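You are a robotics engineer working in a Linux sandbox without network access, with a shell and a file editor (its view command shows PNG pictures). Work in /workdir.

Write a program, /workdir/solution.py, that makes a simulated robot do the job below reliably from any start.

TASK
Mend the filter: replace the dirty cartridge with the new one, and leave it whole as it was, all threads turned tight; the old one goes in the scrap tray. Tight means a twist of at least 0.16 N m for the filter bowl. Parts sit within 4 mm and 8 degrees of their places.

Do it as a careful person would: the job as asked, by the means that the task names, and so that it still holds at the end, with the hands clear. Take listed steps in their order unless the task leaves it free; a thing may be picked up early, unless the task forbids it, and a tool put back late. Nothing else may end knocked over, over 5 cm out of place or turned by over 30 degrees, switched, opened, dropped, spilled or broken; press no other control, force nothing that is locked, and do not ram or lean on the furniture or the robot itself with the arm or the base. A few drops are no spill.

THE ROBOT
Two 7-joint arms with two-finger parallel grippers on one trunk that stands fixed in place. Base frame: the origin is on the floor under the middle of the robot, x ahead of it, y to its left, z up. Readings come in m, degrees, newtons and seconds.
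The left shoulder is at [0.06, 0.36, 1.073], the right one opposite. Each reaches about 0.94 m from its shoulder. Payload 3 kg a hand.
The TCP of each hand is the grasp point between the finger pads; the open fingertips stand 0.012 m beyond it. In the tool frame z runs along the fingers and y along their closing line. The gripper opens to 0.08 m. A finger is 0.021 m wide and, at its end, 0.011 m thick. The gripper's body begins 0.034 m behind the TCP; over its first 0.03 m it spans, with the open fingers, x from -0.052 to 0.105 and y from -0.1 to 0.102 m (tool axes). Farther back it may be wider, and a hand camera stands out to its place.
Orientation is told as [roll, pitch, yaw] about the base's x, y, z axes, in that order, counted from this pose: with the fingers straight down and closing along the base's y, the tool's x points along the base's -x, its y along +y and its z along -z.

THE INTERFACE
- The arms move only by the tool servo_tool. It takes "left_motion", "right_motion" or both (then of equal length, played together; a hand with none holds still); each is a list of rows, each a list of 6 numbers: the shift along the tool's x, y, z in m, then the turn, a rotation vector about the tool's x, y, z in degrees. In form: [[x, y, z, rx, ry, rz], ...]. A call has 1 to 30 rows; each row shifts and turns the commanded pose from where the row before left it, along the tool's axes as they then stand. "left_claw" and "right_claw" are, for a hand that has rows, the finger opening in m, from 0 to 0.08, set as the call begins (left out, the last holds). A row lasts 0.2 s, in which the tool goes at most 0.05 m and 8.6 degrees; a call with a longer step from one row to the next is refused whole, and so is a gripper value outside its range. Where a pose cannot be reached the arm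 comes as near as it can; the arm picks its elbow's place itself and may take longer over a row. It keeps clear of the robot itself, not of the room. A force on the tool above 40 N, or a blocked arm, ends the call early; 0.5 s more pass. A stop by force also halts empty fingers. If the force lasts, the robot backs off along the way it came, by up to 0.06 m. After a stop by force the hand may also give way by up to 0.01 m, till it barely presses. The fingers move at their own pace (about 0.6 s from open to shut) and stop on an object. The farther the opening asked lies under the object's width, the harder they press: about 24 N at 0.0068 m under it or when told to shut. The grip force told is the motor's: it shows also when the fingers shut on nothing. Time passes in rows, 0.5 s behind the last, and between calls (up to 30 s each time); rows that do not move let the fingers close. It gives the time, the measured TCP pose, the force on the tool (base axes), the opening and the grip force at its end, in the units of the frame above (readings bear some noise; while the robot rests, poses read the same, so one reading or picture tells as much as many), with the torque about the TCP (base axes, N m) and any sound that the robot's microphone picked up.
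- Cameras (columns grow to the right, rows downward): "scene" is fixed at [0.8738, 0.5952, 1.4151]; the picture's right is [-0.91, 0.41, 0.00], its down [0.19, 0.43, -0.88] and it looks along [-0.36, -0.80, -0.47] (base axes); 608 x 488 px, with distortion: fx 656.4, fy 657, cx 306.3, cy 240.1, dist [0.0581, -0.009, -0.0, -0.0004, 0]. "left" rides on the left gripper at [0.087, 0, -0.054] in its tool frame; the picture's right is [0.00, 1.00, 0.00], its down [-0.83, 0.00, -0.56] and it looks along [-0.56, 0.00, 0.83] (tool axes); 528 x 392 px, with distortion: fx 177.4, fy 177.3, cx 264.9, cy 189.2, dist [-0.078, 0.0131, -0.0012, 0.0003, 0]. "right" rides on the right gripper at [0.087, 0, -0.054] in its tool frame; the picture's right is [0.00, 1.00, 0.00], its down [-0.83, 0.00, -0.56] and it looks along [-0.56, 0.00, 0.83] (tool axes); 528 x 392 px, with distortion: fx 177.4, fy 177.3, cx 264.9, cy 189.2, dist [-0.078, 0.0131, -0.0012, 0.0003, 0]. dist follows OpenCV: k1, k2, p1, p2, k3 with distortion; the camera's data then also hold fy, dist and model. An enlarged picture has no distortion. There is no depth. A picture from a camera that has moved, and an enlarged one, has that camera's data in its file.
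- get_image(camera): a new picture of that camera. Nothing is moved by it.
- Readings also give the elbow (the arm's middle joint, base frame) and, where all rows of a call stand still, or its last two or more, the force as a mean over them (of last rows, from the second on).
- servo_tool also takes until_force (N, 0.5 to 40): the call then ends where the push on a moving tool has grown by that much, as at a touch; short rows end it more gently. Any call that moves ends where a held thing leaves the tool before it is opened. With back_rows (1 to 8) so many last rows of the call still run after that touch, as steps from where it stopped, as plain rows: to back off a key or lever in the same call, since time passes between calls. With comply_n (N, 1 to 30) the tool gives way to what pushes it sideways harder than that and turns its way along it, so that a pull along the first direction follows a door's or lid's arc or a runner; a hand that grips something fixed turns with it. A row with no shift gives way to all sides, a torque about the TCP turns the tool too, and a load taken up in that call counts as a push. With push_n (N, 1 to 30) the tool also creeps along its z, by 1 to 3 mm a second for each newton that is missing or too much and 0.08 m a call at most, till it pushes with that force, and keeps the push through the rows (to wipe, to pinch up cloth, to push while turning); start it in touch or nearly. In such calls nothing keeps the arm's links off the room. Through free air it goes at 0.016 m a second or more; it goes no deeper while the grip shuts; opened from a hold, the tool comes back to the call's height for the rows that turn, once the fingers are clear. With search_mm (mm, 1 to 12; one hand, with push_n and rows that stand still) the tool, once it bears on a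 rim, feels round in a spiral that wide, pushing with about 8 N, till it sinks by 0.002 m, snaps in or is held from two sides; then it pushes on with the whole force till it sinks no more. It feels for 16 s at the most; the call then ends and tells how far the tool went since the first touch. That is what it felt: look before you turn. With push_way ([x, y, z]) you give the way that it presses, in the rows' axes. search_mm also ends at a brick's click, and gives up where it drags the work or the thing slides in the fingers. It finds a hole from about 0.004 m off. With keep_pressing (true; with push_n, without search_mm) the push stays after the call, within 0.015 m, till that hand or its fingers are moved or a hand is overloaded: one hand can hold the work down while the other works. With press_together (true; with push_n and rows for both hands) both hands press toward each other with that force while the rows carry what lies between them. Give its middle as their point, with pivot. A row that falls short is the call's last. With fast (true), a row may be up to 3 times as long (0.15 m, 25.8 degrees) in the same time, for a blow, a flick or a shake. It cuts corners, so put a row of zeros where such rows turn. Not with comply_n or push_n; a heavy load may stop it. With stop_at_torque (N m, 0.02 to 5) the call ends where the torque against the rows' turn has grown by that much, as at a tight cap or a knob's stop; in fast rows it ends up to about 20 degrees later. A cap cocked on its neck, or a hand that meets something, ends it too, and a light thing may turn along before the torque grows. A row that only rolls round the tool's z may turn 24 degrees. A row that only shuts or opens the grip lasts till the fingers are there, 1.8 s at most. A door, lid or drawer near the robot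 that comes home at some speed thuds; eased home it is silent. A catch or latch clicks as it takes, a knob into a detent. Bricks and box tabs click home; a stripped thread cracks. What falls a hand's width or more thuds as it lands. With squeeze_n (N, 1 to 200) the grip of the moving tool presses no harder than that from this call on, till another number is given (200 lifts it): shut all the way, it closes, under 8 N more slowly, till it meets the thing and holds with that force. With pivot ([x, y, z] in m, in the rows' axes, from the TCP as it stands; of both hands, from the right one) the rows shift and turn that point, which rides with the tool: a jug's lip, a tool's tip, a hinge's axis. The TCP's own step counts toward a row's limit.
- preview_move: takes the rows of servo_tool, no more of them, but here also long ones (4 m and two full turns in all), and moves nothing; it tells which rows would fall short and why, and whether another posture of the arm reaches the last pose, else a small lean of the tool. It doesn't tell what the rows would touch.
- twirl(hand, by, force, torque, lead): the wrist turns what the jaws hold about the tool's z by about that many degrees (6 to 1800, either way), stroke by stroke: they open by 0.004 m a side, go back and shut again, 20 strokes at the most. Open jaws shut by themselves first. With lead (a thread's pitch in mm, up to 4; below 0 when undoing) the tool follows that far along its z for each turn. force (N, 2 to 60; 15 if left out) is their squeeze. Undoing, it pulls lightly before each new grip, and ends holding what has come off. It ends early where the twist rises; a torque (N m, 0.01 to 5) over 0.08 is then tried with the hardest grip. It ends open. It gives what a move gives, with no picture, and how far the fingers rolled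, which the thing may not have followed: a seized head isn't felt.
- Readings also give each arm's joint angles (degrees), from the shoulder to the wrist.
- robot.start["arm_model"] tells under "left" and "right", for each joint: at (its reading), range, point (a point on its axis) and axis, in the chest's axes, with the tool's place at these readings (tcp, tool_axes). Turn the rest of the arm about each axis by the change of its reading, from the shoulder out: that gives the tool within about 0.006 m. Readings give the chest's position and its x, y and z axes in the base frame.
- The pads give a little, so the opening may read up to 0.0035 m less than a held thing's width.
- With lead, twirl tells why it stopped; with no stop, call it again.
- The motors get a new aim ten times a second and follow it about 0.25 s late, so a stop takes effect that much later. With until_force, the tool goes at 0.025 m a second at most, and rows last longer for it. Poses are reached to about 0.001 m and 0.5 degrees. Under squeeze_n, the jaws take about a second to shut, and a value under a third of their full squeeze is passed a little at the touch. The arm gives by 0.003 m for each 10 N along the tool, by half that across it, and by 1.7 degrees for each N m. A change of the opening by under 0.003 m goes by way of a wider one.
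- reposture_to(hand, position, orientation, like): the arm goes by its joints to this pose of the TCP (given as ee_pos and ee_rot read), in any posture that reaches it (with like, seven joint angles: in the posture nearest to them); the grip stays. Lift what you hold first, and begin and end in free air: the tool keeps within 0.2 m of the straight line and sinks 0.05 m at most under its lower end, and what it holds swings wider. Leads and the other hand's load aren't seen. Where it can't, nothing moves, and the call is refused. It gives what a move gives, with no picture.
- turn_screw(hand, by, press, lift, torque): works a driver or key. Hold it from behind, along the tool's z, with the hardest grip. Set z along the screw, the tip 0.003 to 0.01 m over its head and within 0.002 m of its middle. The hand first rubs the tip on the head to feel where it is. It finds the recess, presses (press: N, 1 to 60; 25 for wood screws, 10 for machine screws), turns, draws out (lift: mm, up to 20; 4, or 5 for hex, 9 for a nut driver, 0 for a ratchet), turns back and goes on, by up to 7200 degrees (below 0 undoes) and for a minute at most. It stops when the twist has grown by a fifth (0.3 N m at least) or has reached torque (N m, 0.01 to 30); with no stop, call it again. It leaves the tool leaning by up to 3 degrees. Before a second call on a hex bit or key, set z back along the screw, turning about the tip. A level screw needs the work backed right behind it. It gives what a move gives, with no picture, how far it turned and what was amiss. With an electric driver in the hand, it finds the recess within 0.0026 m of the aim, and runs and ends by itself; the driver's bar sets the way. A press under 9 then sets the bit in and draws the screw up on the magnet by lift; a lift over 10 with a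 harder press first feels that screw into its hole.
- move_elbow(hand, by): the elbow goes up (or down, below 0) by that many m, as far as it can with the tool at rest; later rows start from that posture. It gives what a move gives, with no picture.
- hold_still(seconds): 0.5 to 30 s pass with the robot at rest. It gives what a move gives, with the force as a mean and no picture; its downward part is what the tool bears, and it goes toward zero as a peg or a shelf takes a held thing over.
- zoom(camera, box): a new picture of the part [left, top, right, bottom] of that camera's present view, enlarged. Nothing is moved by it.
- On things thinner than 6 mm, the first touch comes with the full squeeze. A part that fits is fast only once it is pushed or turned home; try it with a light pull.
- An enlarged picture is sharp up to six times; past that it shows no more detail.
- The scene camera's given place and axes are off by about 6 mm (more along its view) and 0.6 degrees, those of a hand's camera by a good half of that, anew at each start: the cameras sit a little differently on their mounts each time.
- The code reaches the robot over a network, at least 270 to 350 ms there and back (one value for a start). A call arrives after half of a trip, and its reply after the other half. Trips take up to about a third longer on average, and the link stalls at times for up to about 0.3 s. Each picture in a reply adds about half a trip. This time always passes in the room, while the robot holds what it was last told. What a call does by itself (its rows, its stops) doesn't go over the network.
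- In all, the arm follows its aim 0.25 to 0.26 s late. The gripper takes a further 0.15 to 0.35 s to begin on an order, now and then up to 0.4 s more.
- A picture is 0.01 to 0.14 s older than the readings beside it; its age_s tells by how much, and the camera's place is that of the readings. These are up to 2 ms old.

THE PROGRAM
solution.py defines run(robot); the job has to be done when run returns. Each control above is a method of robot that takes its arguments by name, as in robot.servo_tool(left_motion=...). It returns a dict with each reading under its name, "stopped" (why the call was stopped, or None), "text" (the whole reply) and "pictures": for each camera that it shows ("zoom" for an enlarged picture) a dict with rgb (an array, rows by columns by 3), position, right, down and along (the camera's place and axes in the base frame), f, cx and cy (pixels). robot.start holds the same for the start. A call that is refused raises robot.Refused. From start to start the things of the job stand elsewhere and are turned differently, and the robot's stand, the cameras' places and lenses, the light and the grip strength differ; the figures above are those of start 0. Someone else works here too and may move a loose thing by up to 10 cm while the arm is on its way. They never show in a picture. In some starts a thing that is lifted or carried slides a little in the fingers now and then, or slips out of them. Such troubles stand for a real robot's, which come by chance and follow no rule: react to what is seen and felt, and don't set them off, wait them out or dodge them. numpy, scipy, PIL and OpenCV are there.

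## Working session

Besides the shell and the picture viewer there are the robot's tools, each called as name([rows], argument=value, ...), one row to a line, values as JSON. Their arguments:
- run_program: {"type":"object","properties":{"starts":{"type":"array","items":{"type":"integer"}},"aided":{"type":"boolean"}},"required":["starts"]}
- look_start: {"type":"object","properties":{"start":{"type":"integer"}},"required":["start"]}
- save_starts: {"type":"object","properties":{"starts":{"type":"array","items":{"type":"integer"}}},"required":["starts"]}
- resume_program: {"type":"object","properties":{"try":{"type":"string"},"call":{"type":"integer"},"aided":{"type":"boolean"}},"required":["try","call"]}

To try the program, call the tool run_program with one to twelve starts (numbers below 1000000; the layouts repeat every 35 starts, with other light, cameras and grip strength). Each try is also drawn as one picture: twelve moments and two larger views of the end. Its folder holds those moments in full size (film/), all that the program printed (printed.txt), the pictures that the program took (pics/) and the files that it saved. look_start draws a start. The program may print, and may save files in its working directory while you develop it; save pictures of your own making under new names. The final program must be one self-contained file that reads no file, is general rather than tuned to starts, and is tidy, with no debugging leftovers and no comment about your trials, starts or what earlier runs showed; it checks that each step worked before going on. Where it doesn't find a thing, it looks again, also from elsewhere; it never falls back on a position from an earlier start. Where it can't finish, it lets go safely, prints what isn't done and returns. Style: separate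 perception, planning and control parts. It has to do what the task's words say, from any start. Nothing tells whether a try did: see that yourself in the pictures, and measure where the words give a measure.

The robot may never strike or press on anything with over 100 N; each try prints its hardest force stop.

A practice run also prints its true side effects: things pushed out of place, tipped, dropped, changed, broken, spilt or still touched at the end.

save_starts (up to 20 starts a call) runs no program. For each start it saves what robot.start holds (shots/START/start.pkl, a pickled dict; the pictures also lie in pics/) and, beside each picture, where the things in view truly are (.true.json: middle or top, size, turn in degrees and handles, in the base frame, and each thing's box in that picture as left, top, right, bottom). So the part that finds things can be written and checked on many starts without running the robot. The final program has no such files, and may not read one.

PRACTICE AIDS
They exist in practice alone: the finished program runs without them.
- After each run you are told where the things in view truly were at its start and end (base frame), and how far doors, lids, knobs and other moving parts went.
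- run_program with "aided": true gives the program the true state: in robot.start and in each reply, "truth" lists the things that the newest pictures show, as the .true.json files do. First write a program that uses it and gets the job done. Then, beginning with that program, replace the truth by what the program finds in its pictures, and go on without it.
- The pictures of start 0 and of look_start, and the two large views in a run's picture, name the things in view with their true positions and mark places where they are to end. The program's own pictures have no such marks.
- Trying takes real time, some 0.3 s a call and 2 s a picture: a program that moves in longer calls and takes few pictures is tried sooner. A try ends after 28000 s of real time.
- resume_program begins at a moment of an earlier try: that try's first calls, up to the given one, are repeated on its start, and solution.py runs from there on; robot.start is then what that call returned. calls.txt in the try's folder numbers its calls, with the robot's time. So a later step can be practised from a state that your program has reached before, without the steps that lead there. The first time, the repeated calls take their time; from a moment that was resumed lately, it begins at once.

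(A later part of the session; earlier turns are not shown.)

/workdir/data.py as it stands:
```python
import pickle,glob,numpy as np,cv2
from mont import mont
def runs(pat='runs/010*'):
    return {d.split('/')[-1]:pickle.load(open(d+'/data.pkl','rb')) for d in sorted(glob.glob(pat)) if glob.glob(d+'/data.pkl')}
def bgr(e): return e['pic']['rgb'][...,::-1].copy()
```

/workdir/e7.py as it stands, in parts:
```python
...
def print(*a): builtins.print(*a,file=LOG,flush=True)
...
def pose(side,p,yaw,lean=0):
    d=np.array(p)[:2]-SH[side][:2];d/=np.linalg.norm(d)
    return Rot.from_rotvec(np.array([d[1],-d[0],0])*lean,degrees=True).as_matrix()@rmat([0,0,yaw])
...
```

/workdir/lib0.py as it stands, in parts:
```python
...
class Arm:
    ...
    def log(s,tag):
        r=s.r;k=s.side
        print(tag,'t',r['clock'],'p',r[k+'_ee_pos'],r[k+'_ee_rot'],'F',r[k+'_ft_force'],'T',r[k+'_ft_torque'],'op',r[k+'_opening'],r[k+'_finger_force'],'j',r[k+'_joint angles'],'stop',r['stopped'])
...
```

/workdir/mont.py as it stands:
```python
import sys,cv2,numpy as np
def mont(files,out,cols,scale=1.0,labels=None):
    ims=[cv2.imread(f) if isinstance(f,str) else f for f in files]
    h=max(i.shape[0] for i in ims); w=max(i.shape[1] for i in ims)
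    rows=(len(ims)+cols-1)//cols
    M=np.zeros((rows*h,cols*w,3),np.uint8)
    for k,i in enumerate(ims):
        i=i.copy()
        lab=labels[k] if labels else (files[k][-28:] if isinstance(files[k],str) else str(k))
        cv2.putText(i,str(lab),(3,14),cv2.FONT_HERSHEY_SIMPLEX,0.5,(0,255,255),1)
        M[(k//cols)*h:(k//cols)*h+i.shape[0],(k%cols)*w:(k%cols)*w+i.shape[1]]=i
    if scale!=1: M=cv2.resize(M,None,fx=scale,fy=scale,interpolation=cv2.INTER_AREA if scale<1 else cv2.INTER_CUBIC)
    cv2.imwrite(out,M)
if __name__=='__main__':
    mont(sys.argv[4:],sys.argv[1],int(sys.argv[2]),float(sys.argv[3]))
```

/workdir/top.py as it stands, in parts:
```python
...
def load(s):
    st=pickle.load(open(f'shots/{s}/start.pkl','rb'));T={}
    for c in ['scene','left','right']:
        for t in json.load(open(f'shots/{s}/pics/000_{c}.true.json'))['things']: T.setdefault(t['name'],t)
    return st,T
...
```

View /workdir/v/a.png

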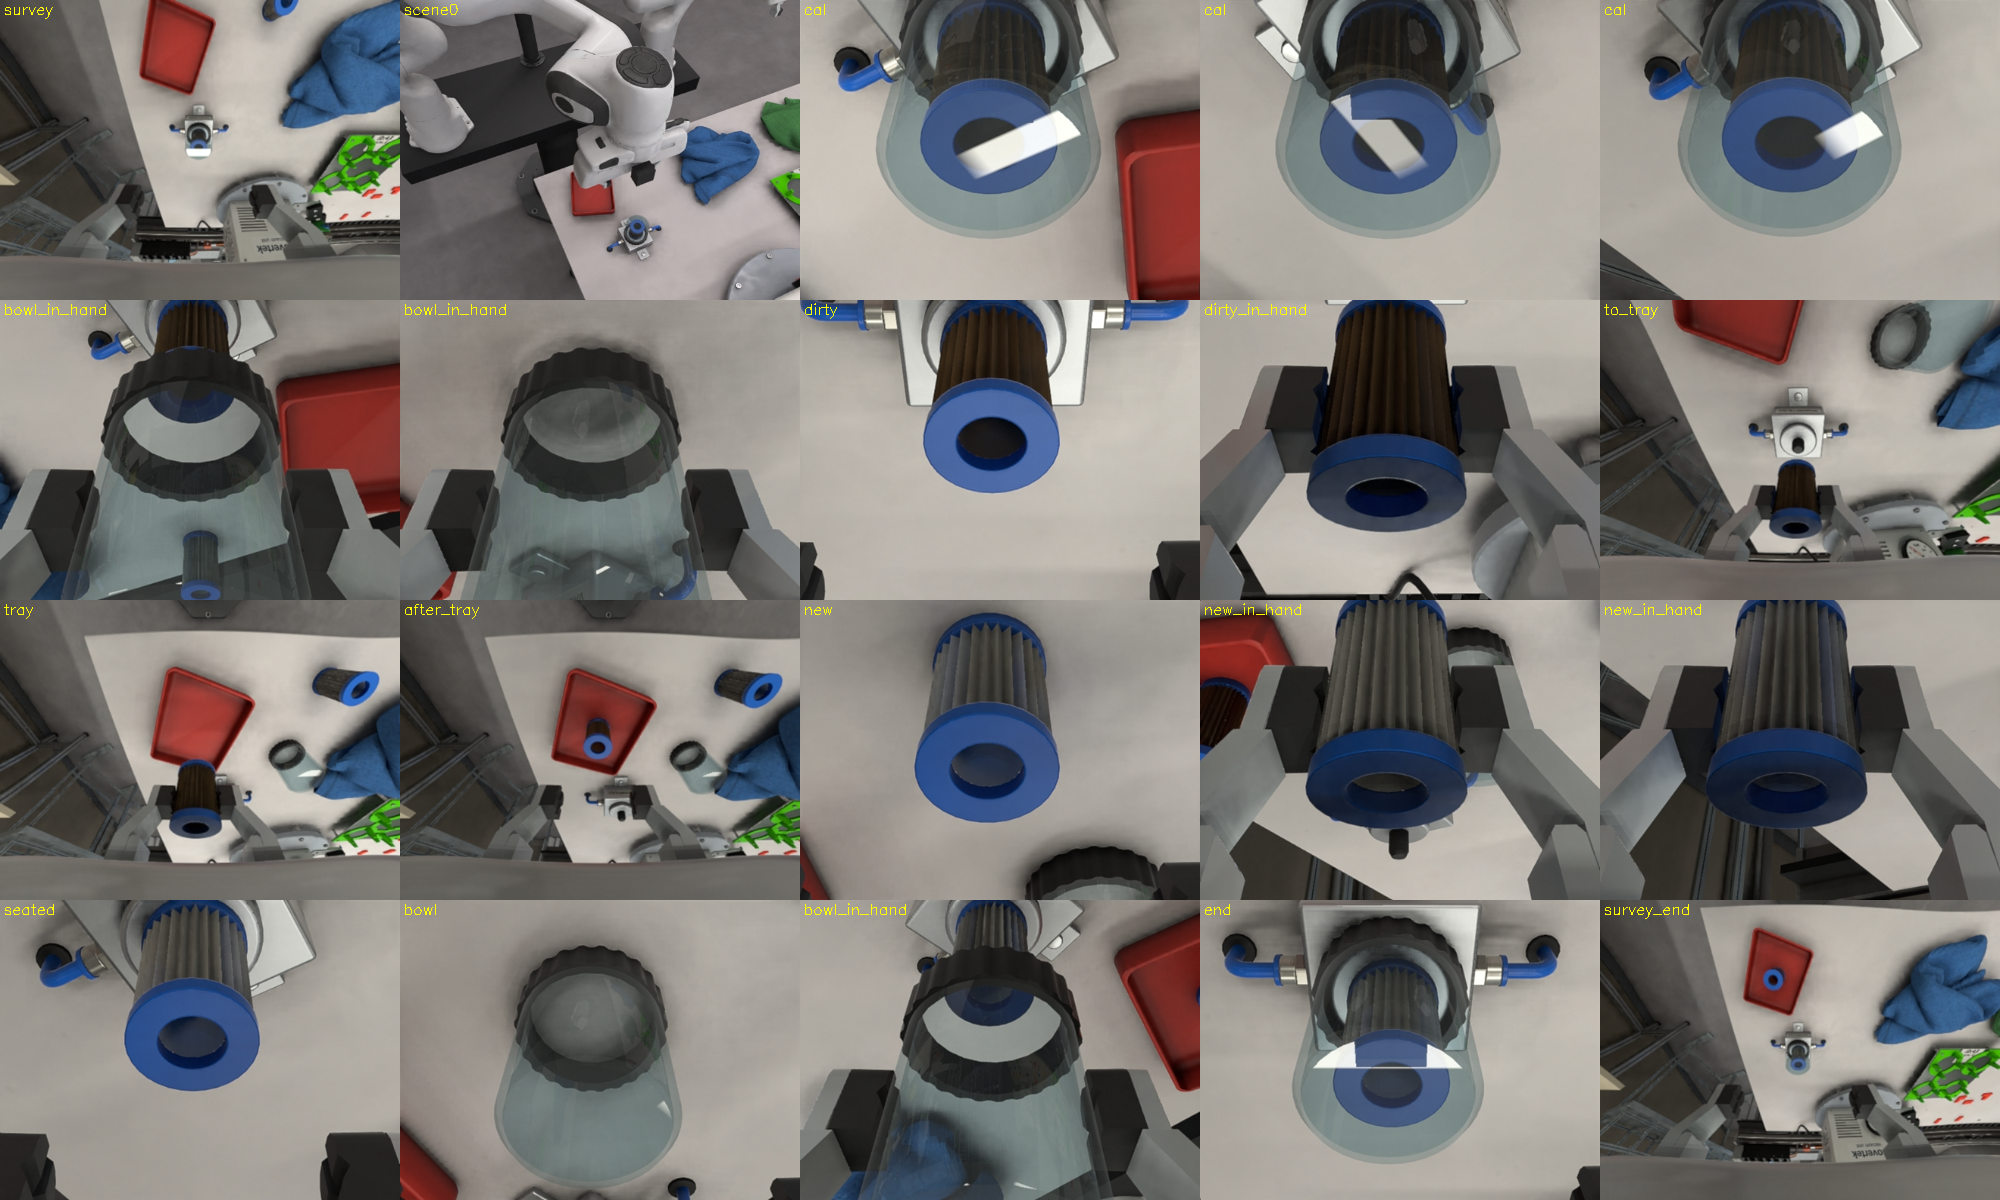

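```bash
cd /workdir && for d in runs/009_start1[56] runs/010*; do echo "== $d"; grep -E "INHAND|MOVED|LOST|left the" $d/log.txt | cut -c1-150 | sed 's/   //' ; done | cut -c1-140 | grep -v "MOVED filter bowl \[0.[0-9]*, -*0.[0-9]*, 0.91[0-9]*\] \[0.[0-9]*, -*0.[0-9]*, 0.91" | head -120; python - <<'E'
import pickle
st=pickle.load(open('/workdir/shots/0/start.pkl','rb'))
print(st.keys())
for s in ('left','right'):
    m=st['arm_model'][s];print(m if s=='right' else '')
E
```

```text
== runs/009_start15
== runs/009_start16
== runs/010_start1
INHAND filter bowl [-0.4 -0.1  8.6] tilt 0 t 65.7 tcp [ 0.6393 -0.0153  0.9816] op 0.0486
INHAND dirty cartridge [-0.4 -0.5  8. ] tilt 0 t 89.1 tcp [ 0.6396 -0.0155  0.918 ] op 0.0299
INHAND cartridge [0.4 0.4 7.4] tilt 0 t 112.7 tcp [0.4342 0.0995 0.8794] op 0.03
INHAND filter bowl [ 0.6 -0.3  7.6] tilt 0 t 137.8 tcp [0.5406 0.0848 0.8876] op 0.049
== runs/010_start17
INHAND filter bowl [ 0.8 -0.   7. ] tilt 0 t 65.1 tcp [ 0.6403 -0.1166  0.982 ] op 0.0488
INHAND dirty cartridge [ 0.5 -0.2  7.8] tilt 0 t 85.2 tcp [ 0.6405 -0.1148  0.9178] op 0.0302
INHAND cartridge [ 0.5 -0.2  7.9] tilt 0 t 109.5 tcp [0.5375 0.0197 0.8799] op 0.0298
INHAND filter bowl [ 0.6 -0.1  6.3] tilt 0 t 136.2 tcp [ 0.7403 -0.0175  0.8863] op 0.0486
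== runs/010_start2
MOVED filter bowl [0.74, -0.115, 0.915] [0.739, -0.115, 0.92] 0 -69.0 t 61.9 tcp [ 0.7394 -0.1151  0.9283]
INHAND filter bowl [-0.4 -0.1  7.3] tilt 0 t 63.9 tcp [ 0.7393 -0.1153  0.9823] op 0.0491
INHAND dirty cartridge [ 0.4 -0.4  9. ] tilt 0 t 84.7 tcp [ 0.7404 -0.1146  0.919 ] op 0.0303
INHAND cartridge [ 0.1 -0.1  7.9] tilt 0 t 106.0 tcp [ 0.6611 -0.012   0.8799] op 0.0289
INHAND filter bowl [0.4 0.1 7.5] tilt 0 t 129.8 tcp [ 0.8302 -0.2163  0.8875] op 0.0491
== runs/010_start22
MOVED filter bowl [0.69, 0.035, 0.914] [0.69, 0.035, 0.92] 0 -70.0 t 60.7 tcp [0.69   0.0352 0.9275]
INHAND filter bowl [ 0.4 -0.3  7. ] tilt 0 t 62.8 tcp [0.6902 0.0345 0.981 ] op 0.0483
INHAND filter bowl [-0.4  0.4 14.3] tilt 0 t 66.7 tcp [0.789  0.1345 0.8983] op 0.0483
INHAND dirty cartridge [-0.1 -0.1  7.8] tilt 0 t 79.3 tcp [0.6899 0.0351 0.9178] op 0.0302
INHAND cartridge [ 0.  -0.4  7.6] tilt 0 t 101.1 tcp [0.6243 0.1093 0.8796] op 0.0294
INHAND filter bowl [-0.4  0.3 14.9] tilt 0 t 124.1 tcp [0.7899 0.1336 0.8949] op 0.0482
INHAND filter bowl [ 0.1 -0.4 28.2] tilt 1 t 125.4 tcp [0.7898 0.1334 0.9092] op 0.0486
MOVED cartridge [0.69, 0.034, 0.91] [0.622, -0.056, 0.865] 90 125.0 t 128.8 tcp [0.6899 0.035  0.98  ]
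== runs/010_start26
MOVED filter bowl [0.74, -0.016, 0.914] [0.74, -0.016, 0.92] 0 -69.0 t 62.5 tcp [ 0.7401 -0.0157  0.9271]
INHAND filter bowl [-0.2  0.1  7.3] tilt 0 t 64.6 tcp [ 0.7403 -0.015   0.9823] op 0.049
INHAND dirty cartridge [-0.   0.4  7.5] tilt 0 t 83.4 tcp [ 0.74   -0.0154  0.9175] op 0.03
INHAND dirty cartridge [-0.1  0.2  9.3] tilt 0 t 85.0 tcp [ 0.7399 -0.0162  0.9503] op 0.03
INHAND cartridge [0.6 0.4 4.7] tilt 7 t 106.2 tcp [ 0.8256 -0.0749  0.8797] op 0.0291
INHAND cartridge [ 0.3 -0.6  4.7] tilt 5 t 112.8 tcp [ 0.7386 -0.0157  0.9547] op 0.0289
INHAND filter bowl [0.1 0.2 7. ] tilt 0 t 131.8 tcp [ 0.6402 -0.1141  0.887 ] op 0.0484
INHAND filter bowl [ -6.1  59.6 104.9] tilt 92 t 135.4 tcp [ 0.6396 -0.1129  0.9808] op 0.0001
TEXT 135.4 ['stopped in row 3 (right hand): the held thing left the tool; the commanded pose is now the measured one']
LOST {'cartridge': ([0.74, -0.015, 0.91], 0, -179.0), 'filter bowl': ([0.602, -0.066, 0.876], 92, -140.0), 'dirty cartridge': ([0.619, 0.087
== runs/010_start28
MOVED filter bowl [0.69, 0.085, 0.915] [0.689, 0.084, 0.921] 0 -69.0 t 64.9 tcp [0.6893 0.0838 0.9278]
INHAND filter bowl [ 0.3 -0.1  7. ] tilt 0 t 66.9 tcp [0.6892 0.0853 0.981 ] op 0.048
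INHAND dirty cartridge [-0.2 -0.1  8.7] tilt 0 t 85.9 tcp [0.6898 0.0851 0.9187] op 0.03
INHAND cartridge [-0.3  0.2  7.9] tilt 0 t 109.7 tcp [0.7117 0.0192 0.8799] op 0.03
INHAND filter bowl [ 0.7 -0.2  6.8] tilt 0 t 134.0 tcp [0.5906 0.1836 0.8868] op 0.0481
== runs/010_start3
MOVED filter bowl [0.639, 0.035, 0.915] [0.638, 0.035, 0.92] 0 -70.0 t 66.1 tcp [0.6388 0.0352 0.9283]
INHAND filter bowl [ 1.4 -0.2  7.5] tilt 0 t 68.2 tcp [0.641  0.034  0.9805] op 0.0483
INHAND dirty cartridge [-0.3 -0.1  7.4] tilt 0 t 86.0 tcp [0.6397 0.0351 0.9174] op 0.0301
INHAND cartridge [0.5 0.  8.5] tilt 0 t 111.2 tcp [ 0.6018 -0.0364  0.8805] op 0.0299
MOVED cartridge [0.639, 0.036, 0.916] [0.639, 0.035, 0.91] 0 -176.0 t 123.7 tcp [0.6381 0.0358 0.9242]
INHAND filter bowl [-0.3  0.3  7.9] tilt 0 t 139.2 tcp [0.74   0.1336 0.8879] op 0.0481
== runs/010_start30
INHAND filter bowl [ 0.8 -0.5  9.7] tilt 0 t 63.6 tcp [0.7394 0.0349 0.9787] op 0.0481
INHAND dirty cartridge [0.6 0.3 7.8] tilt 0 t 84.3 tcp [0.7406 0.0347 0.9178] op 0.0299
INHAND cartridge [ 0.6 -0.1  7.1] tilt 0 t 109.0 tcp [0.76   0.1994 0.8791] op 0.0296
INHAND filter bowl [ 0.3 -0.4 10.3] tilt 0 t 133.2 tcp [0.6805 0.155  0.8903] op 0.048
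INHAND filter bowl [-0.8 -0.2 25.3] tilt 0 t 134.6 tcp [0.6788 0.1539 0.9113] op 0.0481
MOVED cartridge [0.739, 0.034, 0.91] [0.812, -0.037, 0.872] 180 -31.0 t 139.1 tcp [0.7398 0.034  0.9803]
INHAND filter bowl [-0.5  0.3 26.8] tilt 0 t 142.5 tcp [0.7394 0.0347 0.9408] op 0.0481
INHAND filter bowl [ 0.4 -0.1 25.3] tilt 0 t 144.7 tcp [0.74   0.0351 0.9393] op 0.0481
== runs/010_start33
MOVED filter bowl [0.79, -0.065, 0.914] [0.79, -0.065, 0.92] 0 -69.0 t 62.9 tcp [ 0.7898 -0.0651  0.9286]
INHAND filter bowl [-0.2 -0.2  8.8] tilt 0 t 65.0 tcp [ 0.7891 -0.0652  0.9828] op 0.049
INHAND dirty cartridge [ 0.2 -0.4  7.3] tilt 0 t 84.7 tcp [ 0.7902 -0.0646  0.9173] op 0.03
INHAND cartridge [ 0.1 -0.   7.2] tilt 0 t 107.4 tcp [ 0.768  -0.1559  0.8792] op 0.0291
INHAND filter bowl [-0.5 -0.   9.3] tilt 0 t 134.7 tcp [ 0.5885 -0.1642  0.8893] op 0.0486
== runs/010_start4
INHAND filter bowl [ 0.  -0.4  8. ] tilt 0 t 66.9 tcp [ 0.6898 -0.0653  0.982 ] op 0.0495
INHAND dirty cartridge [0.2 0.2 8. ] tilt 0 t 89.2 tcp [ 0.6902 -0.0652  0.918 ] op 0.0303
INHAND cartridge [0.  0.5 8.5] tilt 0 t 110.6 tcp [0.5307 0.0646 0.8805] op 0.0303
INHAND filter bowl [ 0.1 -0.8  7.5] tilt 0 t 133.4 tcp [ 0.7896 -0.1665  0.8875] op 0.0487
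== runs/010_start5
MOVED filter bowl [0.79, -0.115, 0.915] [0.789, -0.115, 0.92] 0 -69.0 t 63.9 tcp [ 0.7886 -0.1149  0.927 ]
INHAND filter bowl [0.  0.4 7.1] tilt 0 t 65.9 tcp [ 0.7902 -0.1157  0.9811] op 0.049
INHAND dirty cartridge [-0.2  0.4  7.9] tilt 0 t 87.5 tcp [ 0.7898 -0.1154  0.9179] op 0.0296
INHAND cartridge [-0.3 -0.1  8. ] tilt 0 t 109.2 tcp [ 0.7267 -0.1701  0.88  ] op 0.029
INHAND filter bowl [-0.1 -0.2  6.8] tilt 0 t 134.7 tcp [0.7101 0.0062 0.8868] op 0.049
== runs/010_start8
MOVED filter bowl [0.74, 0.085, 0.916] [0.741, 0.085, 0.92] 0 -69.0 t 59.4 tcp [0.7407 0.0853 0.9275]
INHAND filter bowl [ 0.1  0.  11. ] tilt 0 t 61.4 tcp [0.7411 0.085  0.982 ] op 0.0482
INHAND dirty cartridge [ 0.8 -0.   7.7] tilt 0 t 80.3 tcp [0.7408 0.085  0.9177] op 0.0298
INHAND cartridge [-0.6  0.   8.3] tilt 0 t 102.8 tcp [0.6676 0.1705 0.8803] op 0.03
MOVED cartridge [0.742, 0.086, 0.922] [0.739, 0.084, 0.91] 0 72.0 t 114.2 tcp [0.7424 0.087  0.9305]
INHAND filter bowl [0.3 0.4 8.5] tilt 0 t 127.3 tcp [0.8205 0.206  0.8895] op 0.048
INHAND filter bowl [ 0.7 -0.1 13.7] tilt 0 t 132.1 tcp [0.7416 0.0862 0.9807] op 0.048
dict_keys(['stopped', 'text', 'clock', 'left_ee_pos', 'left_ee_rot', 'left_ft_force', 'left_ft_torque', 'left_opening', 'left_finger_force', 'left_joint angles', 'left_elbow', 'right_ee_pos', 'right_ee_rot', 'right_ft_force', 'right_ft_torque', 'right_opening', 'right_finger_force', 'right_joint angles', 'right_elbow', 'chest position', 'chest axes', 'pictures', 'arm_model'])

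{'at': [12.84, -20.87, 6.49, 130.87, 2.45, 69.9, 18.08], 'range': [[-164.0, 164.0], [-99.0, 99.0], [-164.0, 164.0], [6.0, 174.0], [-164.0, 164.0], [-33.0, 179.0], [-209.0, 119.0]], 'point': [[0.06, -0.36, 0.0], [0.06, -0.36, 0.0], [-0.0498, -0.385, 0.2953], [0.0228, -0.3589, 0.3245], [0.3915, -0.235, 0.2699], [0.3915, -0.235, 0.2699], [0.4752, -0.2077, 0.1629]], 'axis': [[0.0, 0.0, 1.0], [-0.2222, 0.975, 0.0], [-0.3474, -0.0792, 0.9344], [-0.3237, 0.9453, -0.0403], [0.8928, 0.2911, -0.3437], [-0.3101, 0.9507, -0.0002], [0.0, -0.0002, -1.0]], 'slides': [False, False, False, False, False, False, False], 'tcp': [0.4752, -0.2077, 0.0629], 'tool_axes': [[-1.0, 0.0003, 0.0], [0.0003, 1.0, -0.0002], [0.0, -0.0002, -1.0]]}grep: runs/009_start15/log.txt: No such file or directory
grep: runs/009_start16/log.txt: No such file or directory
```

```bash
cd /workdir && cat > /tmp/a.py <<'E'
import sys;sys.path.insert(0,'/workdir')
from data import *
R=runs()
ims=[];lab=[]
for k,D in R.items():
    ims.append(bgr(D[0]));lab.append(k)
mont(ims,'v/a.png',4,0.9,lab)
E
python /tmp/a.py
```

```text
(no output)
```

View /workdir/v/a.png

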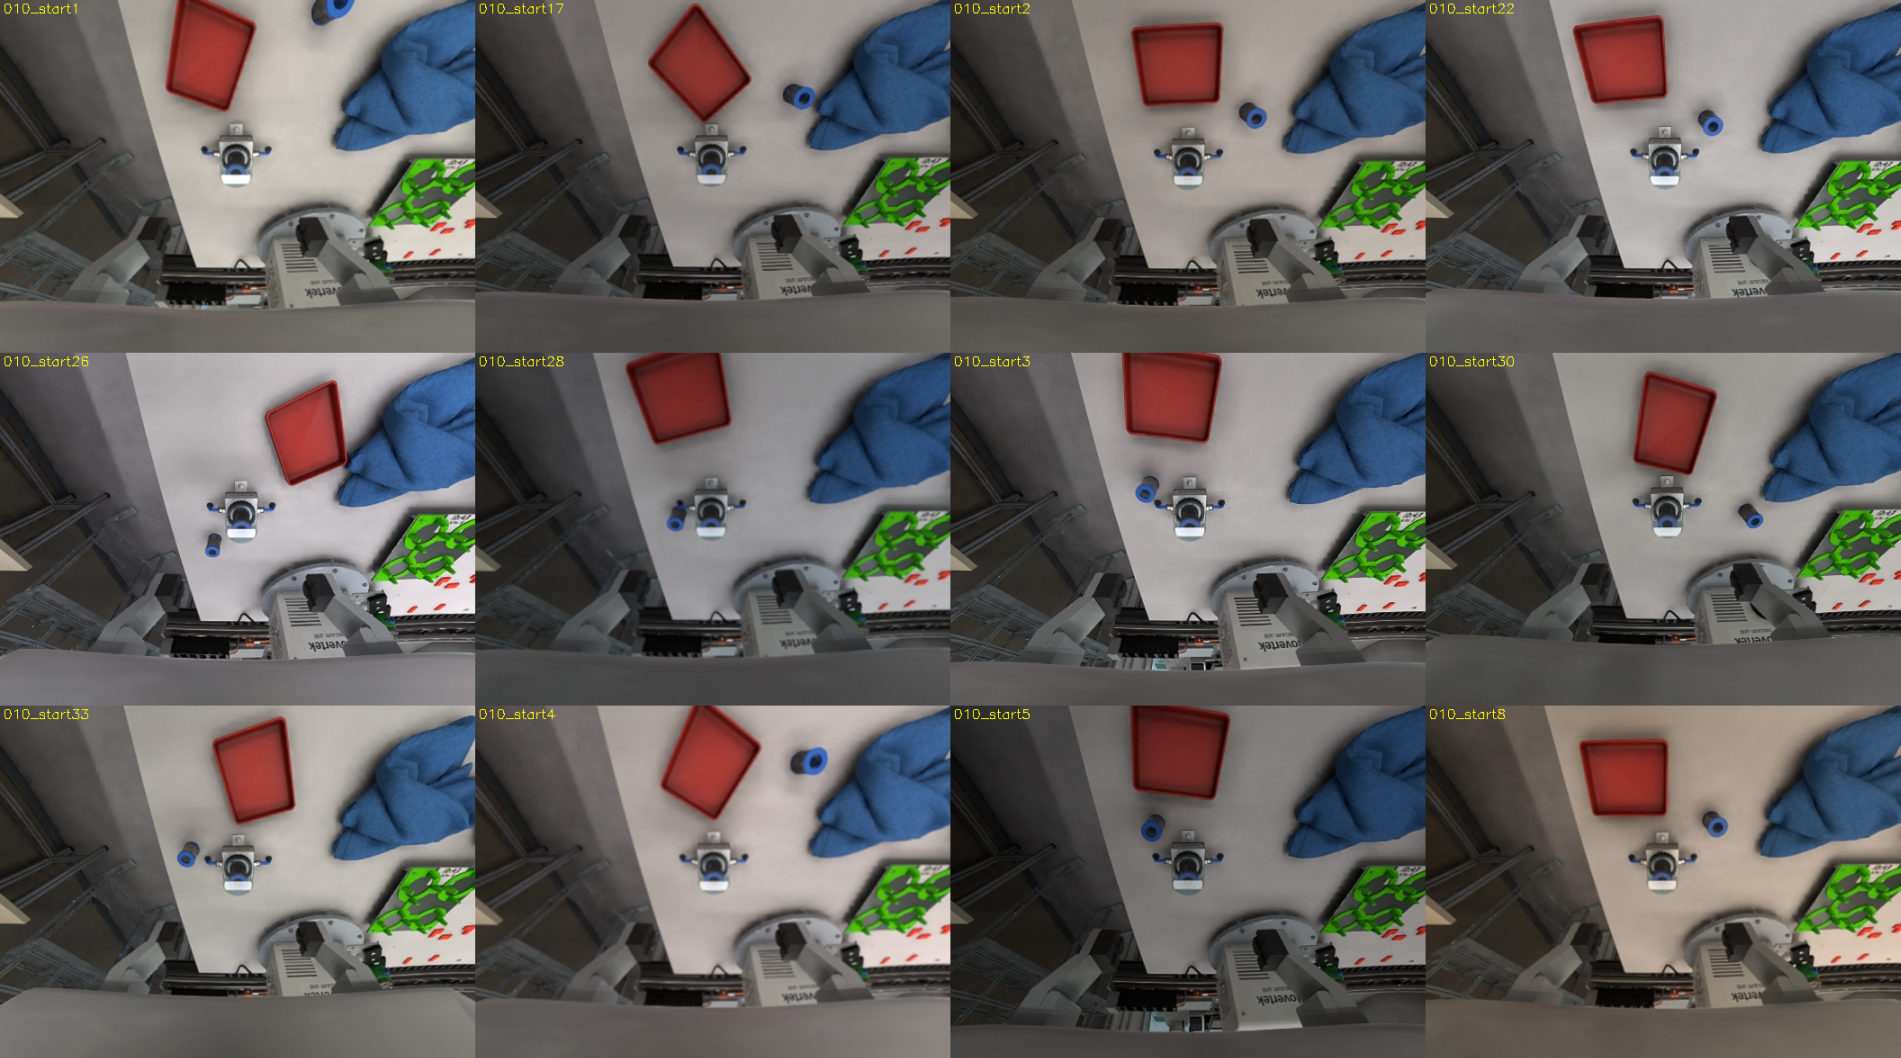

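```bash
mkdir -p /workdir/src && cd /workdir && cat > src/a_head.py <<'E'
"""Replace the dirty cartridge of the filter with the new one.

The file has four parts: perception (pictures to poses), planning (poses to hand poses),
control (hand poses to robot calls) and the job, which strings them together and checks each step.
Lengths are in metres, angles in degrees, and all places are in the robot's base frame.
"""
from collections import namedtuple
from dataclasses import dataclass, replace

import cv2
import numpy as np
from scipy import ndimage
from scipy.spatial.transform import Rotation

UP = np.array([0.0, 0.0, 1.0])


def dot(a, b):
    return np.sum(a * b, axis=-1)


def unit(v):
    return v / np.maximum(np.linalg.norm(v, axis=-1, keepdims=True), 1e-9)


def apart(a, b):
    """Distance between places as seen from above."""
    return np.linalg.norm((np.asarray(a) - b)[..., :2], axis=-1)


def at_height(place, z):
    return np.array([place[0], place[1], z])


def heading(degrees):
    """Level unit vectors with the given compass angles."""
    angle = np.radians(degrees)
    return np.stack([np.cos(angle), np.sin(angle), np.zeros_like(angle)], axis=-1)


def bearing(v):
    return np.degrees(np.arctan2(v[1], v[0]))


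def grid(middle, reach, step):
    """A level square grid of points about a middle, as rows by columns by 3."""
    ticks = np.arange(-round(reach / step), round(reach / step) + 1) * step
    x, y = np.meshgrid(ticks, ticks, indexing="ij")
    return middle + np.stack([x, y, np.zeros_like(x)], axis=-1)


E
cat > src/b_see.py <<'E'
# ======================================================================================
# Perception
# ======================================================================================

# An edge of a turned part at which `colour` ends. A rim lies at one height along the axis,
# between a flat face (looking along +-axis) and a wall (+1 outer wall, -1 bore).
# An edge with face 0 is the outline of a wall and runs over several heights.
Edge = namedtuple("Edge", "colour radius height face wall bore_depth covered", defaults=(1, 0.0, False))
Shape = namedtuple("Shape", "radius length colour band_radius bands edges clear")

CARTRIDGE = Shape(
    radius=0.015, length=0.044, colour="blue", band_radius=0.013, bands=(-0.020, 0.020), clear=False,
    edges=[edge for end in (1, -1) for edge in (
        Edge("blue", 0.015, 0.022 * end, end),
        Edge("blue", 0.015, 0.018 * end, -end, covered=True),
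        Edge("blue", 0.0075, 0.022 * end, end, wall=-1, bore_depth=0.004))])
BOWL = Shape(
    radius=0.026, length=0.060, colour="dark", band_radius=0.024, bands=(-0.024,), clear=True,
    edges=[Edge("dark", 0.026, -0.030, -1),
           Edge("dark", 0.026, -0.018, 1),
           Edge("dark", 0.022, -0.030, -1, wall=-1, bore_depth=0.012),
           Edge("dark", 0.022, -0.018, 1, wall=-1, bore_depth=0.012),
           Edge("tint", 0.0245, 0.030, 1),
           Edge("tint", 0.0245, np.linspace(-0.010, 0.026, 6), 0)])

EDGE_CONTRAST = {"blue": 0.35, "dark": 0.45, "tint": 0.08}


@dataclass(frozen=True)
class Pose:
    """Middle and axis of a turned part, and the share of its outline that the picture bore out."""
    centre: np.ndarray
    axis: np.ndarray
    support: float = 0.0

    @property
    def tilt(self):
        return np.degrees(np.arccos(np.clip(self.axis[2], -1, 1)))


class View:
    """A picture with its camera. Colours are log ratios, so their steps don't depend on the light."""

    def __init__(self, picture, shift=0.0):
        self.eye = np.asarray(picture["position"], float) + shift
        self.axes = np.array([picture[key] for key in ("right", "down", "along")], float)
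        self.focal = np.array([picture["f"], picture.get("fy", picture["f"])])
        self.middle = np.array([picture["cx"], picture["cy"]])
        self.dist = np.asarray(picture.get("dist", np.zeros(5)), float)
        self.size = np.array(picture["rgb"].shape[1::-1])
        smooth = cv2.GaussianBlur(np.asarray(picture["rgb"], np.float32), (0, 0), 0.7)
        red, green, blue = cv2.split(np.log(smooth + 12))
        self.maps = {"blue": blue - (red + green) / 2, "red": red - (green + blue) / 2,
                     "tint": green - red, "dark": -(red + green + blue) / 3}

    def pixels(self, points):
        local = (points - self.eye) @ self.axes.T
        depth = np.maximum(local[..., 2], 1e-4)
        x, y = local[..., 0] / depth, local[..., 1] / depth
        k1, k2, p1, p2, k3 = self.dist
        r2 = np.minimum(x * x + y * y, 4.0)
        gain = 1 + r2 * (k1 + r2 * (k2 + r2 * k3))
        bent = np.stack([x * gain + 2 * p1 * x * y + p2 * (r2 + 2 * x * x),
                         y * gain + 2 * p2 * x * y + p1 * (r2 + 2 * y * y)], axis=-1)
        return bent * self.focal + self.middle

    def sample(self, image, points):
        """Values of a colour map (or its name) where points appear; NaN outside the picture."""
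        image = self.maps[image] if isinstance(image, str) else image
        pixels = self.pixels(points)
        return ndimage.map_coordinates(image, [pixels[..., 1], pixels[..., 0]], order=1, cval=np.nan)

    def pixel_size(self, point):
        return np.linalg.norm(point - self.eye) / self.focal[0]


def outline(shape, eye, centre, axis, spokes):
    """Yields, edge by edge, points of many poses' outlines, their outward normals and which show."""
    centre, axis = centre[:, None], axis[:, None]
    toward = eye - centre - dot(eye - centre, axis)[..., None] * axis
    front = unit(toward)
    flank = np.cross(axis, front)
    for edge in shape.edges:
        if edge.face:
            angle, height = (np.arange(spokes)[None] + 0.5) * 2 * np.pi / spokes, edge.height
        else:
            grazing = np.arccos(np.minimum(edge.radius / np.linalg.norm(toward, axis=-1), 1))
            angle = grazing * np.repeat([1, -1], len(edge.height))
            height = np.tile(edge.height, 2)[:, None]
        radial = np.cos(angle)[..., None] * front + np.sin(angle)[..., None] * flank
        points = centre + height * axis + edge.radius * radial
        ray = unit(eye - points)
        rise = dot(ray, axis)
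        wall_shows, face_shows = edge.wall * dot(ray, radial) > 0, edge.face * rise > 0
        if not edge.face:
            shows = np.ones_like(wall_shows)
        elif edge.wall < 0:
            run = (ray - rise[..., None] * axis) / np.where(abs(rise) < 1e-3, 1e-3, rise)[..., None]
            far_end = edge.radius * radial - edge.face * edge.bore_depth * run
            shows = (np.linalg.norm(far_end, axis=-1) < edge.radius - 0.001) & (face_shows | shape.clear)
        else:
            shows = (wall_shows & ~face_shows) if edge.covered else (wall_shows != face_shows)
        normals = unit(np.cross(np.cross(axis, radial) if edge.face else axis, ray))
        normals *= np.sign(dot(normals, edge.wall * radial + edge.face * axis))[..., None]
        yield edge.colour, points, normals, shows


def colour_drop(view, colour, points, normals, gap):
    """How much a colour falls across edge points, where 1 is a plain edge."""
    inner, outer = view.sample(colour, points - gap * normals), view.sample(colour, points + gap * normals)
    return (inner - outer) / EDGE_CONTRAST[colour]


def best_guesses(view, shape, centres, axes, count=4):
    """The distinct poses, out of many, whose outlines match the picture best."""
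    span = int(np.clip(0.025 / view.pixel_size(centres.mean(axis=0)), 5, 201)) | 1
    bands = cv2.morphologyEx(view.maps[shape.colour], cv2.MORPH_TOPHAT, np.ones((span, span), np.uint8))
    bands = np.minimum(bands, EDGE_CONTRAST[shape.colour] * 1.5)
    side = unit(np.cross(axes, [0.6, 0.8, 0.0]) + 1e-6 * UP)
    cover = np.zeros(len(centres))
    for height in shape.bands:
        for angle in np.arange(8) * np.pi / 4:
            radial = np.cos(angle) * side + np.sin(angle) * np.cross(axes, side)
            cover += np.nan_to_num(view.sample(bands, centres + height * axes + shape.band_radius * radial))
    keep = np.argsort(-cover)[:12000]
    centres, axes = centres[keep], axes[keep]
    total, number = np.zeros(len(keep)), np.zeros(len(keep))
    for colour, points, normals, shows in outline(shape, view.eye, centres, axes, 16):
        drop = np.nan_to_num(colour_drop(view, colour, points, normals, 0.002))
        total += np.sum(np.clip(drop, -1, 1) * shows, axis=1)
        number += np.sum(shows, axis=1)
    score, guesses = total / number, []
    while len(guesses) < count and score.max() > 0.25:
        best = score.argmax()
        guesses.append(Pose(centres[best], axes[best], score[best]))
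        same = dot(axes, axes[best]) > 0.7 if shape.clear else abs(dot(axes, axes[best])) > 0.7
        score[same & (np.linalg.norm(centres - centres[best], axis=1) < shape.radius)] = 0
    return guesses


def fit_pose(view, shape, guess, tilt_spread=3.0, reach=0.004):
    """Moves a guessed pose until its outline lies on the picture's edges."""
    centre, axis = guess.centre, guess.axis
    pixel = view.pixel_size(centre)
    gap, noise = max(0.0005, 1.5 * pixel), max(0.0003, 0.7 * pixel)
    turn_axes = np.linalg.svd(axis[None])[2][1:]
    prior = np.array([0.02] * 3 + [np.radians(tilt_spread)] * 2) ** -2.0
    state, support = np.zeros(5), 0.0
    for window in np.geomspace(reach, 2.5 * noise, 7):
        shifts = np.linspace(-window, window, 41)
        rows, misses, weights = [], [], []
        for colour, points, normals, shows in outline(shape, view.eye, centre[None], axis[None], 48):
            points, normals = points[shows], normals[shows]
            probes = points[:, None] + shifts[:, None] * normals[:, None]
            drop = colour_drop(view, colour, probes, normals[:, None], gap)
            inside = np.isfinite(drop).all(axis=1)
            drop, points, normals = drop[inside], points[inside], normals[inside]
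            best = np.argmax(drop * (1 - 0.4 * (shifts / window) ** 2), axis=1)
            strength = np.clip(drop[np.arange(len(best)), best], 0, 1)
            rows.append(np.hstack([normals, np.cross(points - centre, normals) @ turn_axes.T]))
            misses.append(shifts[best])
            weights.append(np.where(strength > 0.3, strength, 0) * (1.0 if colour == shape.colour else 0.3))
        rows, misses, weights = np.vstack(rows), np.concatenate(misses), np.concatenate(weights)
        if np.count_nonzero(weights) < 12:
            return replace(guess, support=0.0)
        step = np.zeros(5)
        for scale in (window, window / 2, window / 3, window / 4):
            trust = weights / (1 + ((misses - rows @ step) / max(scale, noise)) ** 2) ** 2 / (3 * noise) ** 2
            step = np.linalg.solve(rows.T * trust @ rows + np.diag(prior), rows.T * trust @ misses - prior * state)
        state += step
        centre = guess.centre + state[:3]
        axis = Rotation.from_rotvec(state[3:] @ turn_axes).apply(guess.axis)
        support = np.mean((weights > 0) & (abs(misses - rows @ step) < 2 * noise))
    return Pose(centre, axis, support)


E
cat src/a_head.py src/b_see.py > see.py
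cat > tv.py <<'E'
from see import *
from data import runs,bgr
from mont import mont
def draw(im,view,shape,pose,col=(0,255,255)):
    for c,p,n,s in outline(shape,view.eye,pose.centre[None],pose.axis[None],48):
        for u,v in view.pixels(p[s]):
            if abs(u)<1e4 and abs(v)<1e4: cv2.circle(im,(int(round(u*16)),int(round(v*16))),16,col,-1,cv2.LINE_AA,4)
    return im
OBJ={'cal':'dirty cartridge','dirty':'dirty cartridge','dirty_in_hand':'dirty cartridge','new':'cartridge','new_in_hand':'cartridge','seated':'cartridge','bowl':'filter bowl','bowl_in_hand':'filter bowl','end':'filter bowl'}
E
cat > /tmp/a.py <<'E'
import sys,time;sys.path.insert(0,'/workdir')
from tv import *
R=runs()
for k in ['010_start1','010_start28']:
    ims=[];lab=[]
    for e in R[k]:
        if e['tag'] not in OBJ:continue
        n=OBJ[e['tag']];sh=BOWL if 'bowl' in n else CARTRIDGE
        v=View(e['pic']);c=np.array(e['truth'][n]['centre'])
        t=time.time()
        C=np.concatenate([grid(c+[0,0,dz],0.012,0.002).reshape(-1,3) for dz in (-0.004,0,0.004)])
        g=best_guesses(v,sh,C,np.tile(UP,(len(C),1)),1)
        t1=time.time()
        if not g: print(e['tag'],'none');continue
        f=fit_pose(v,sh,g[0])
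        print(k,e['tag'],round(g[0].support,2),(e['R'].T@(f.centre-c)*1000).round(1),round(f.tilt,1),round(f.support,2),round(t1-t,2),round(time.time()-t1,2))
        ims.append(draw(bgr(e),v,sh,f));lab.append(e['tag'])
    if k=='010_start1':mont(ims[:12],'v/a.png',4,0.95,lab)
E
python /tmp/a.py
```

```text
010_start1 cal 0.71 [ 4.6 -3.5 -5.3] 0.9 0.95 0.05 0.04
010_start1 cal 0.73 [ 5.5 -2.3 -5.3] 0.7 0.95 0.05 0.04
010_start1 cal 0.75 [ 6.7 -2.7 -5.1] 0.5 0.95 0.04 0.04
010_start1 bowl_in_hand 0.67 [ 3.  -3.5 -4.2] 0.5 0.89 0.04 0.04
010_start1 bowl_in_hand 0.75 [ 4.9 -3.3 -3.9] 0.6 0.98 0.04 0.04
010_start1 dirty 0.79 [ 6.4 -2.4 -5.2] 0.4 1.0 0.05 0.04
010_start1 dirty_in_hand 0.71 [ 2.3 -2.   0.2] 2.8 0.73 0.04 0.04
010_start1 new 0.92 [ 6.8 -2.8 -4.9] 0.4 1.0 0.04 0.04
010_start1 new_in_hand 0.79 [ 5.6 -2.3 -3.8] 0.7 1.0 0.04 0.04
010_start1 new_in_hand 0.75 [ 6.3 -2.1 -3.5] 0.6 0.99 0.05 0.04
010_start1 seated 0.76 [ 6.  -2.7 -5. ] 0.4 1.0 0.04 0.04
010_start1 bowl 0.86 [ 5.2 -2.9 -3.5] 0.7 0.78 0.04 0.04
010_start1 bowl_in_hand 0.68 [ 3.1 -3.7 -4.1] 0.5 0.88 0.04 0.04
010_start1 end 0.72 [ 4.7 -2.6 -4. ] 0.4 0.52 0.05 0.04
010_start28 cal 0.78 [ 4.7 -2.6 -4. ] 0.7 0.97 0.04 0.04
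010_start28 cal 0.77 [ 3.2 -2.7 -3.9] 0.8 0.96 0.04 0.05
010_start28 cal 0.8 [ 3.  -1.5 -3.9] 0.9 0.96 0.04 0.04
010_start28 bowl_in_hand 0.67 [ 2.6 -1.7 -2.7] 0.6 0.83 0.04 0.04
010_start28 bowl_in_hand 0.75 [ 1.8 -1.9 -2.5] 0.6 0.98 0.05 0.04
010_start28 dirty 0.82 [ 4.3 -2.8 -3.9] 0.5 1.0 0.04 0.04
010_start28 dirty_in_hand 0.68 [-0.5 -2.5  1.5] 3.0 0.67 0.04 0.04
010_start28 new 0.94 [ 2.8 -2.1 -3.8] 0.6 1.0 0.05 0.04
010_start28 new_in_hand 0.82 [ 2.5 -2.8 -2.2] 0.5 1.0 0.04 0.04
010_start28 new_in_hand 0.82 [ 3.  -1.7 -2.4] 0.5 1.0 0.04 0.04
010_start28 seated 0.84 [ 2.8 -2.  -3.7] 0.5 1.0 0.05 0.04
010_start28 bowl 0.86 [ 2.2 -2.3 -2.5] 0.7 0.75 0.04 0.04
010_start28 bowl_in_hand 0.72 [ 3.3 -2.5 -2.1] 0.9 0.87 0.04 0.04
010_start28 end 0.71 [ 2.  -3.  -1.7] 0.4 0.5 0.04 0.05
```

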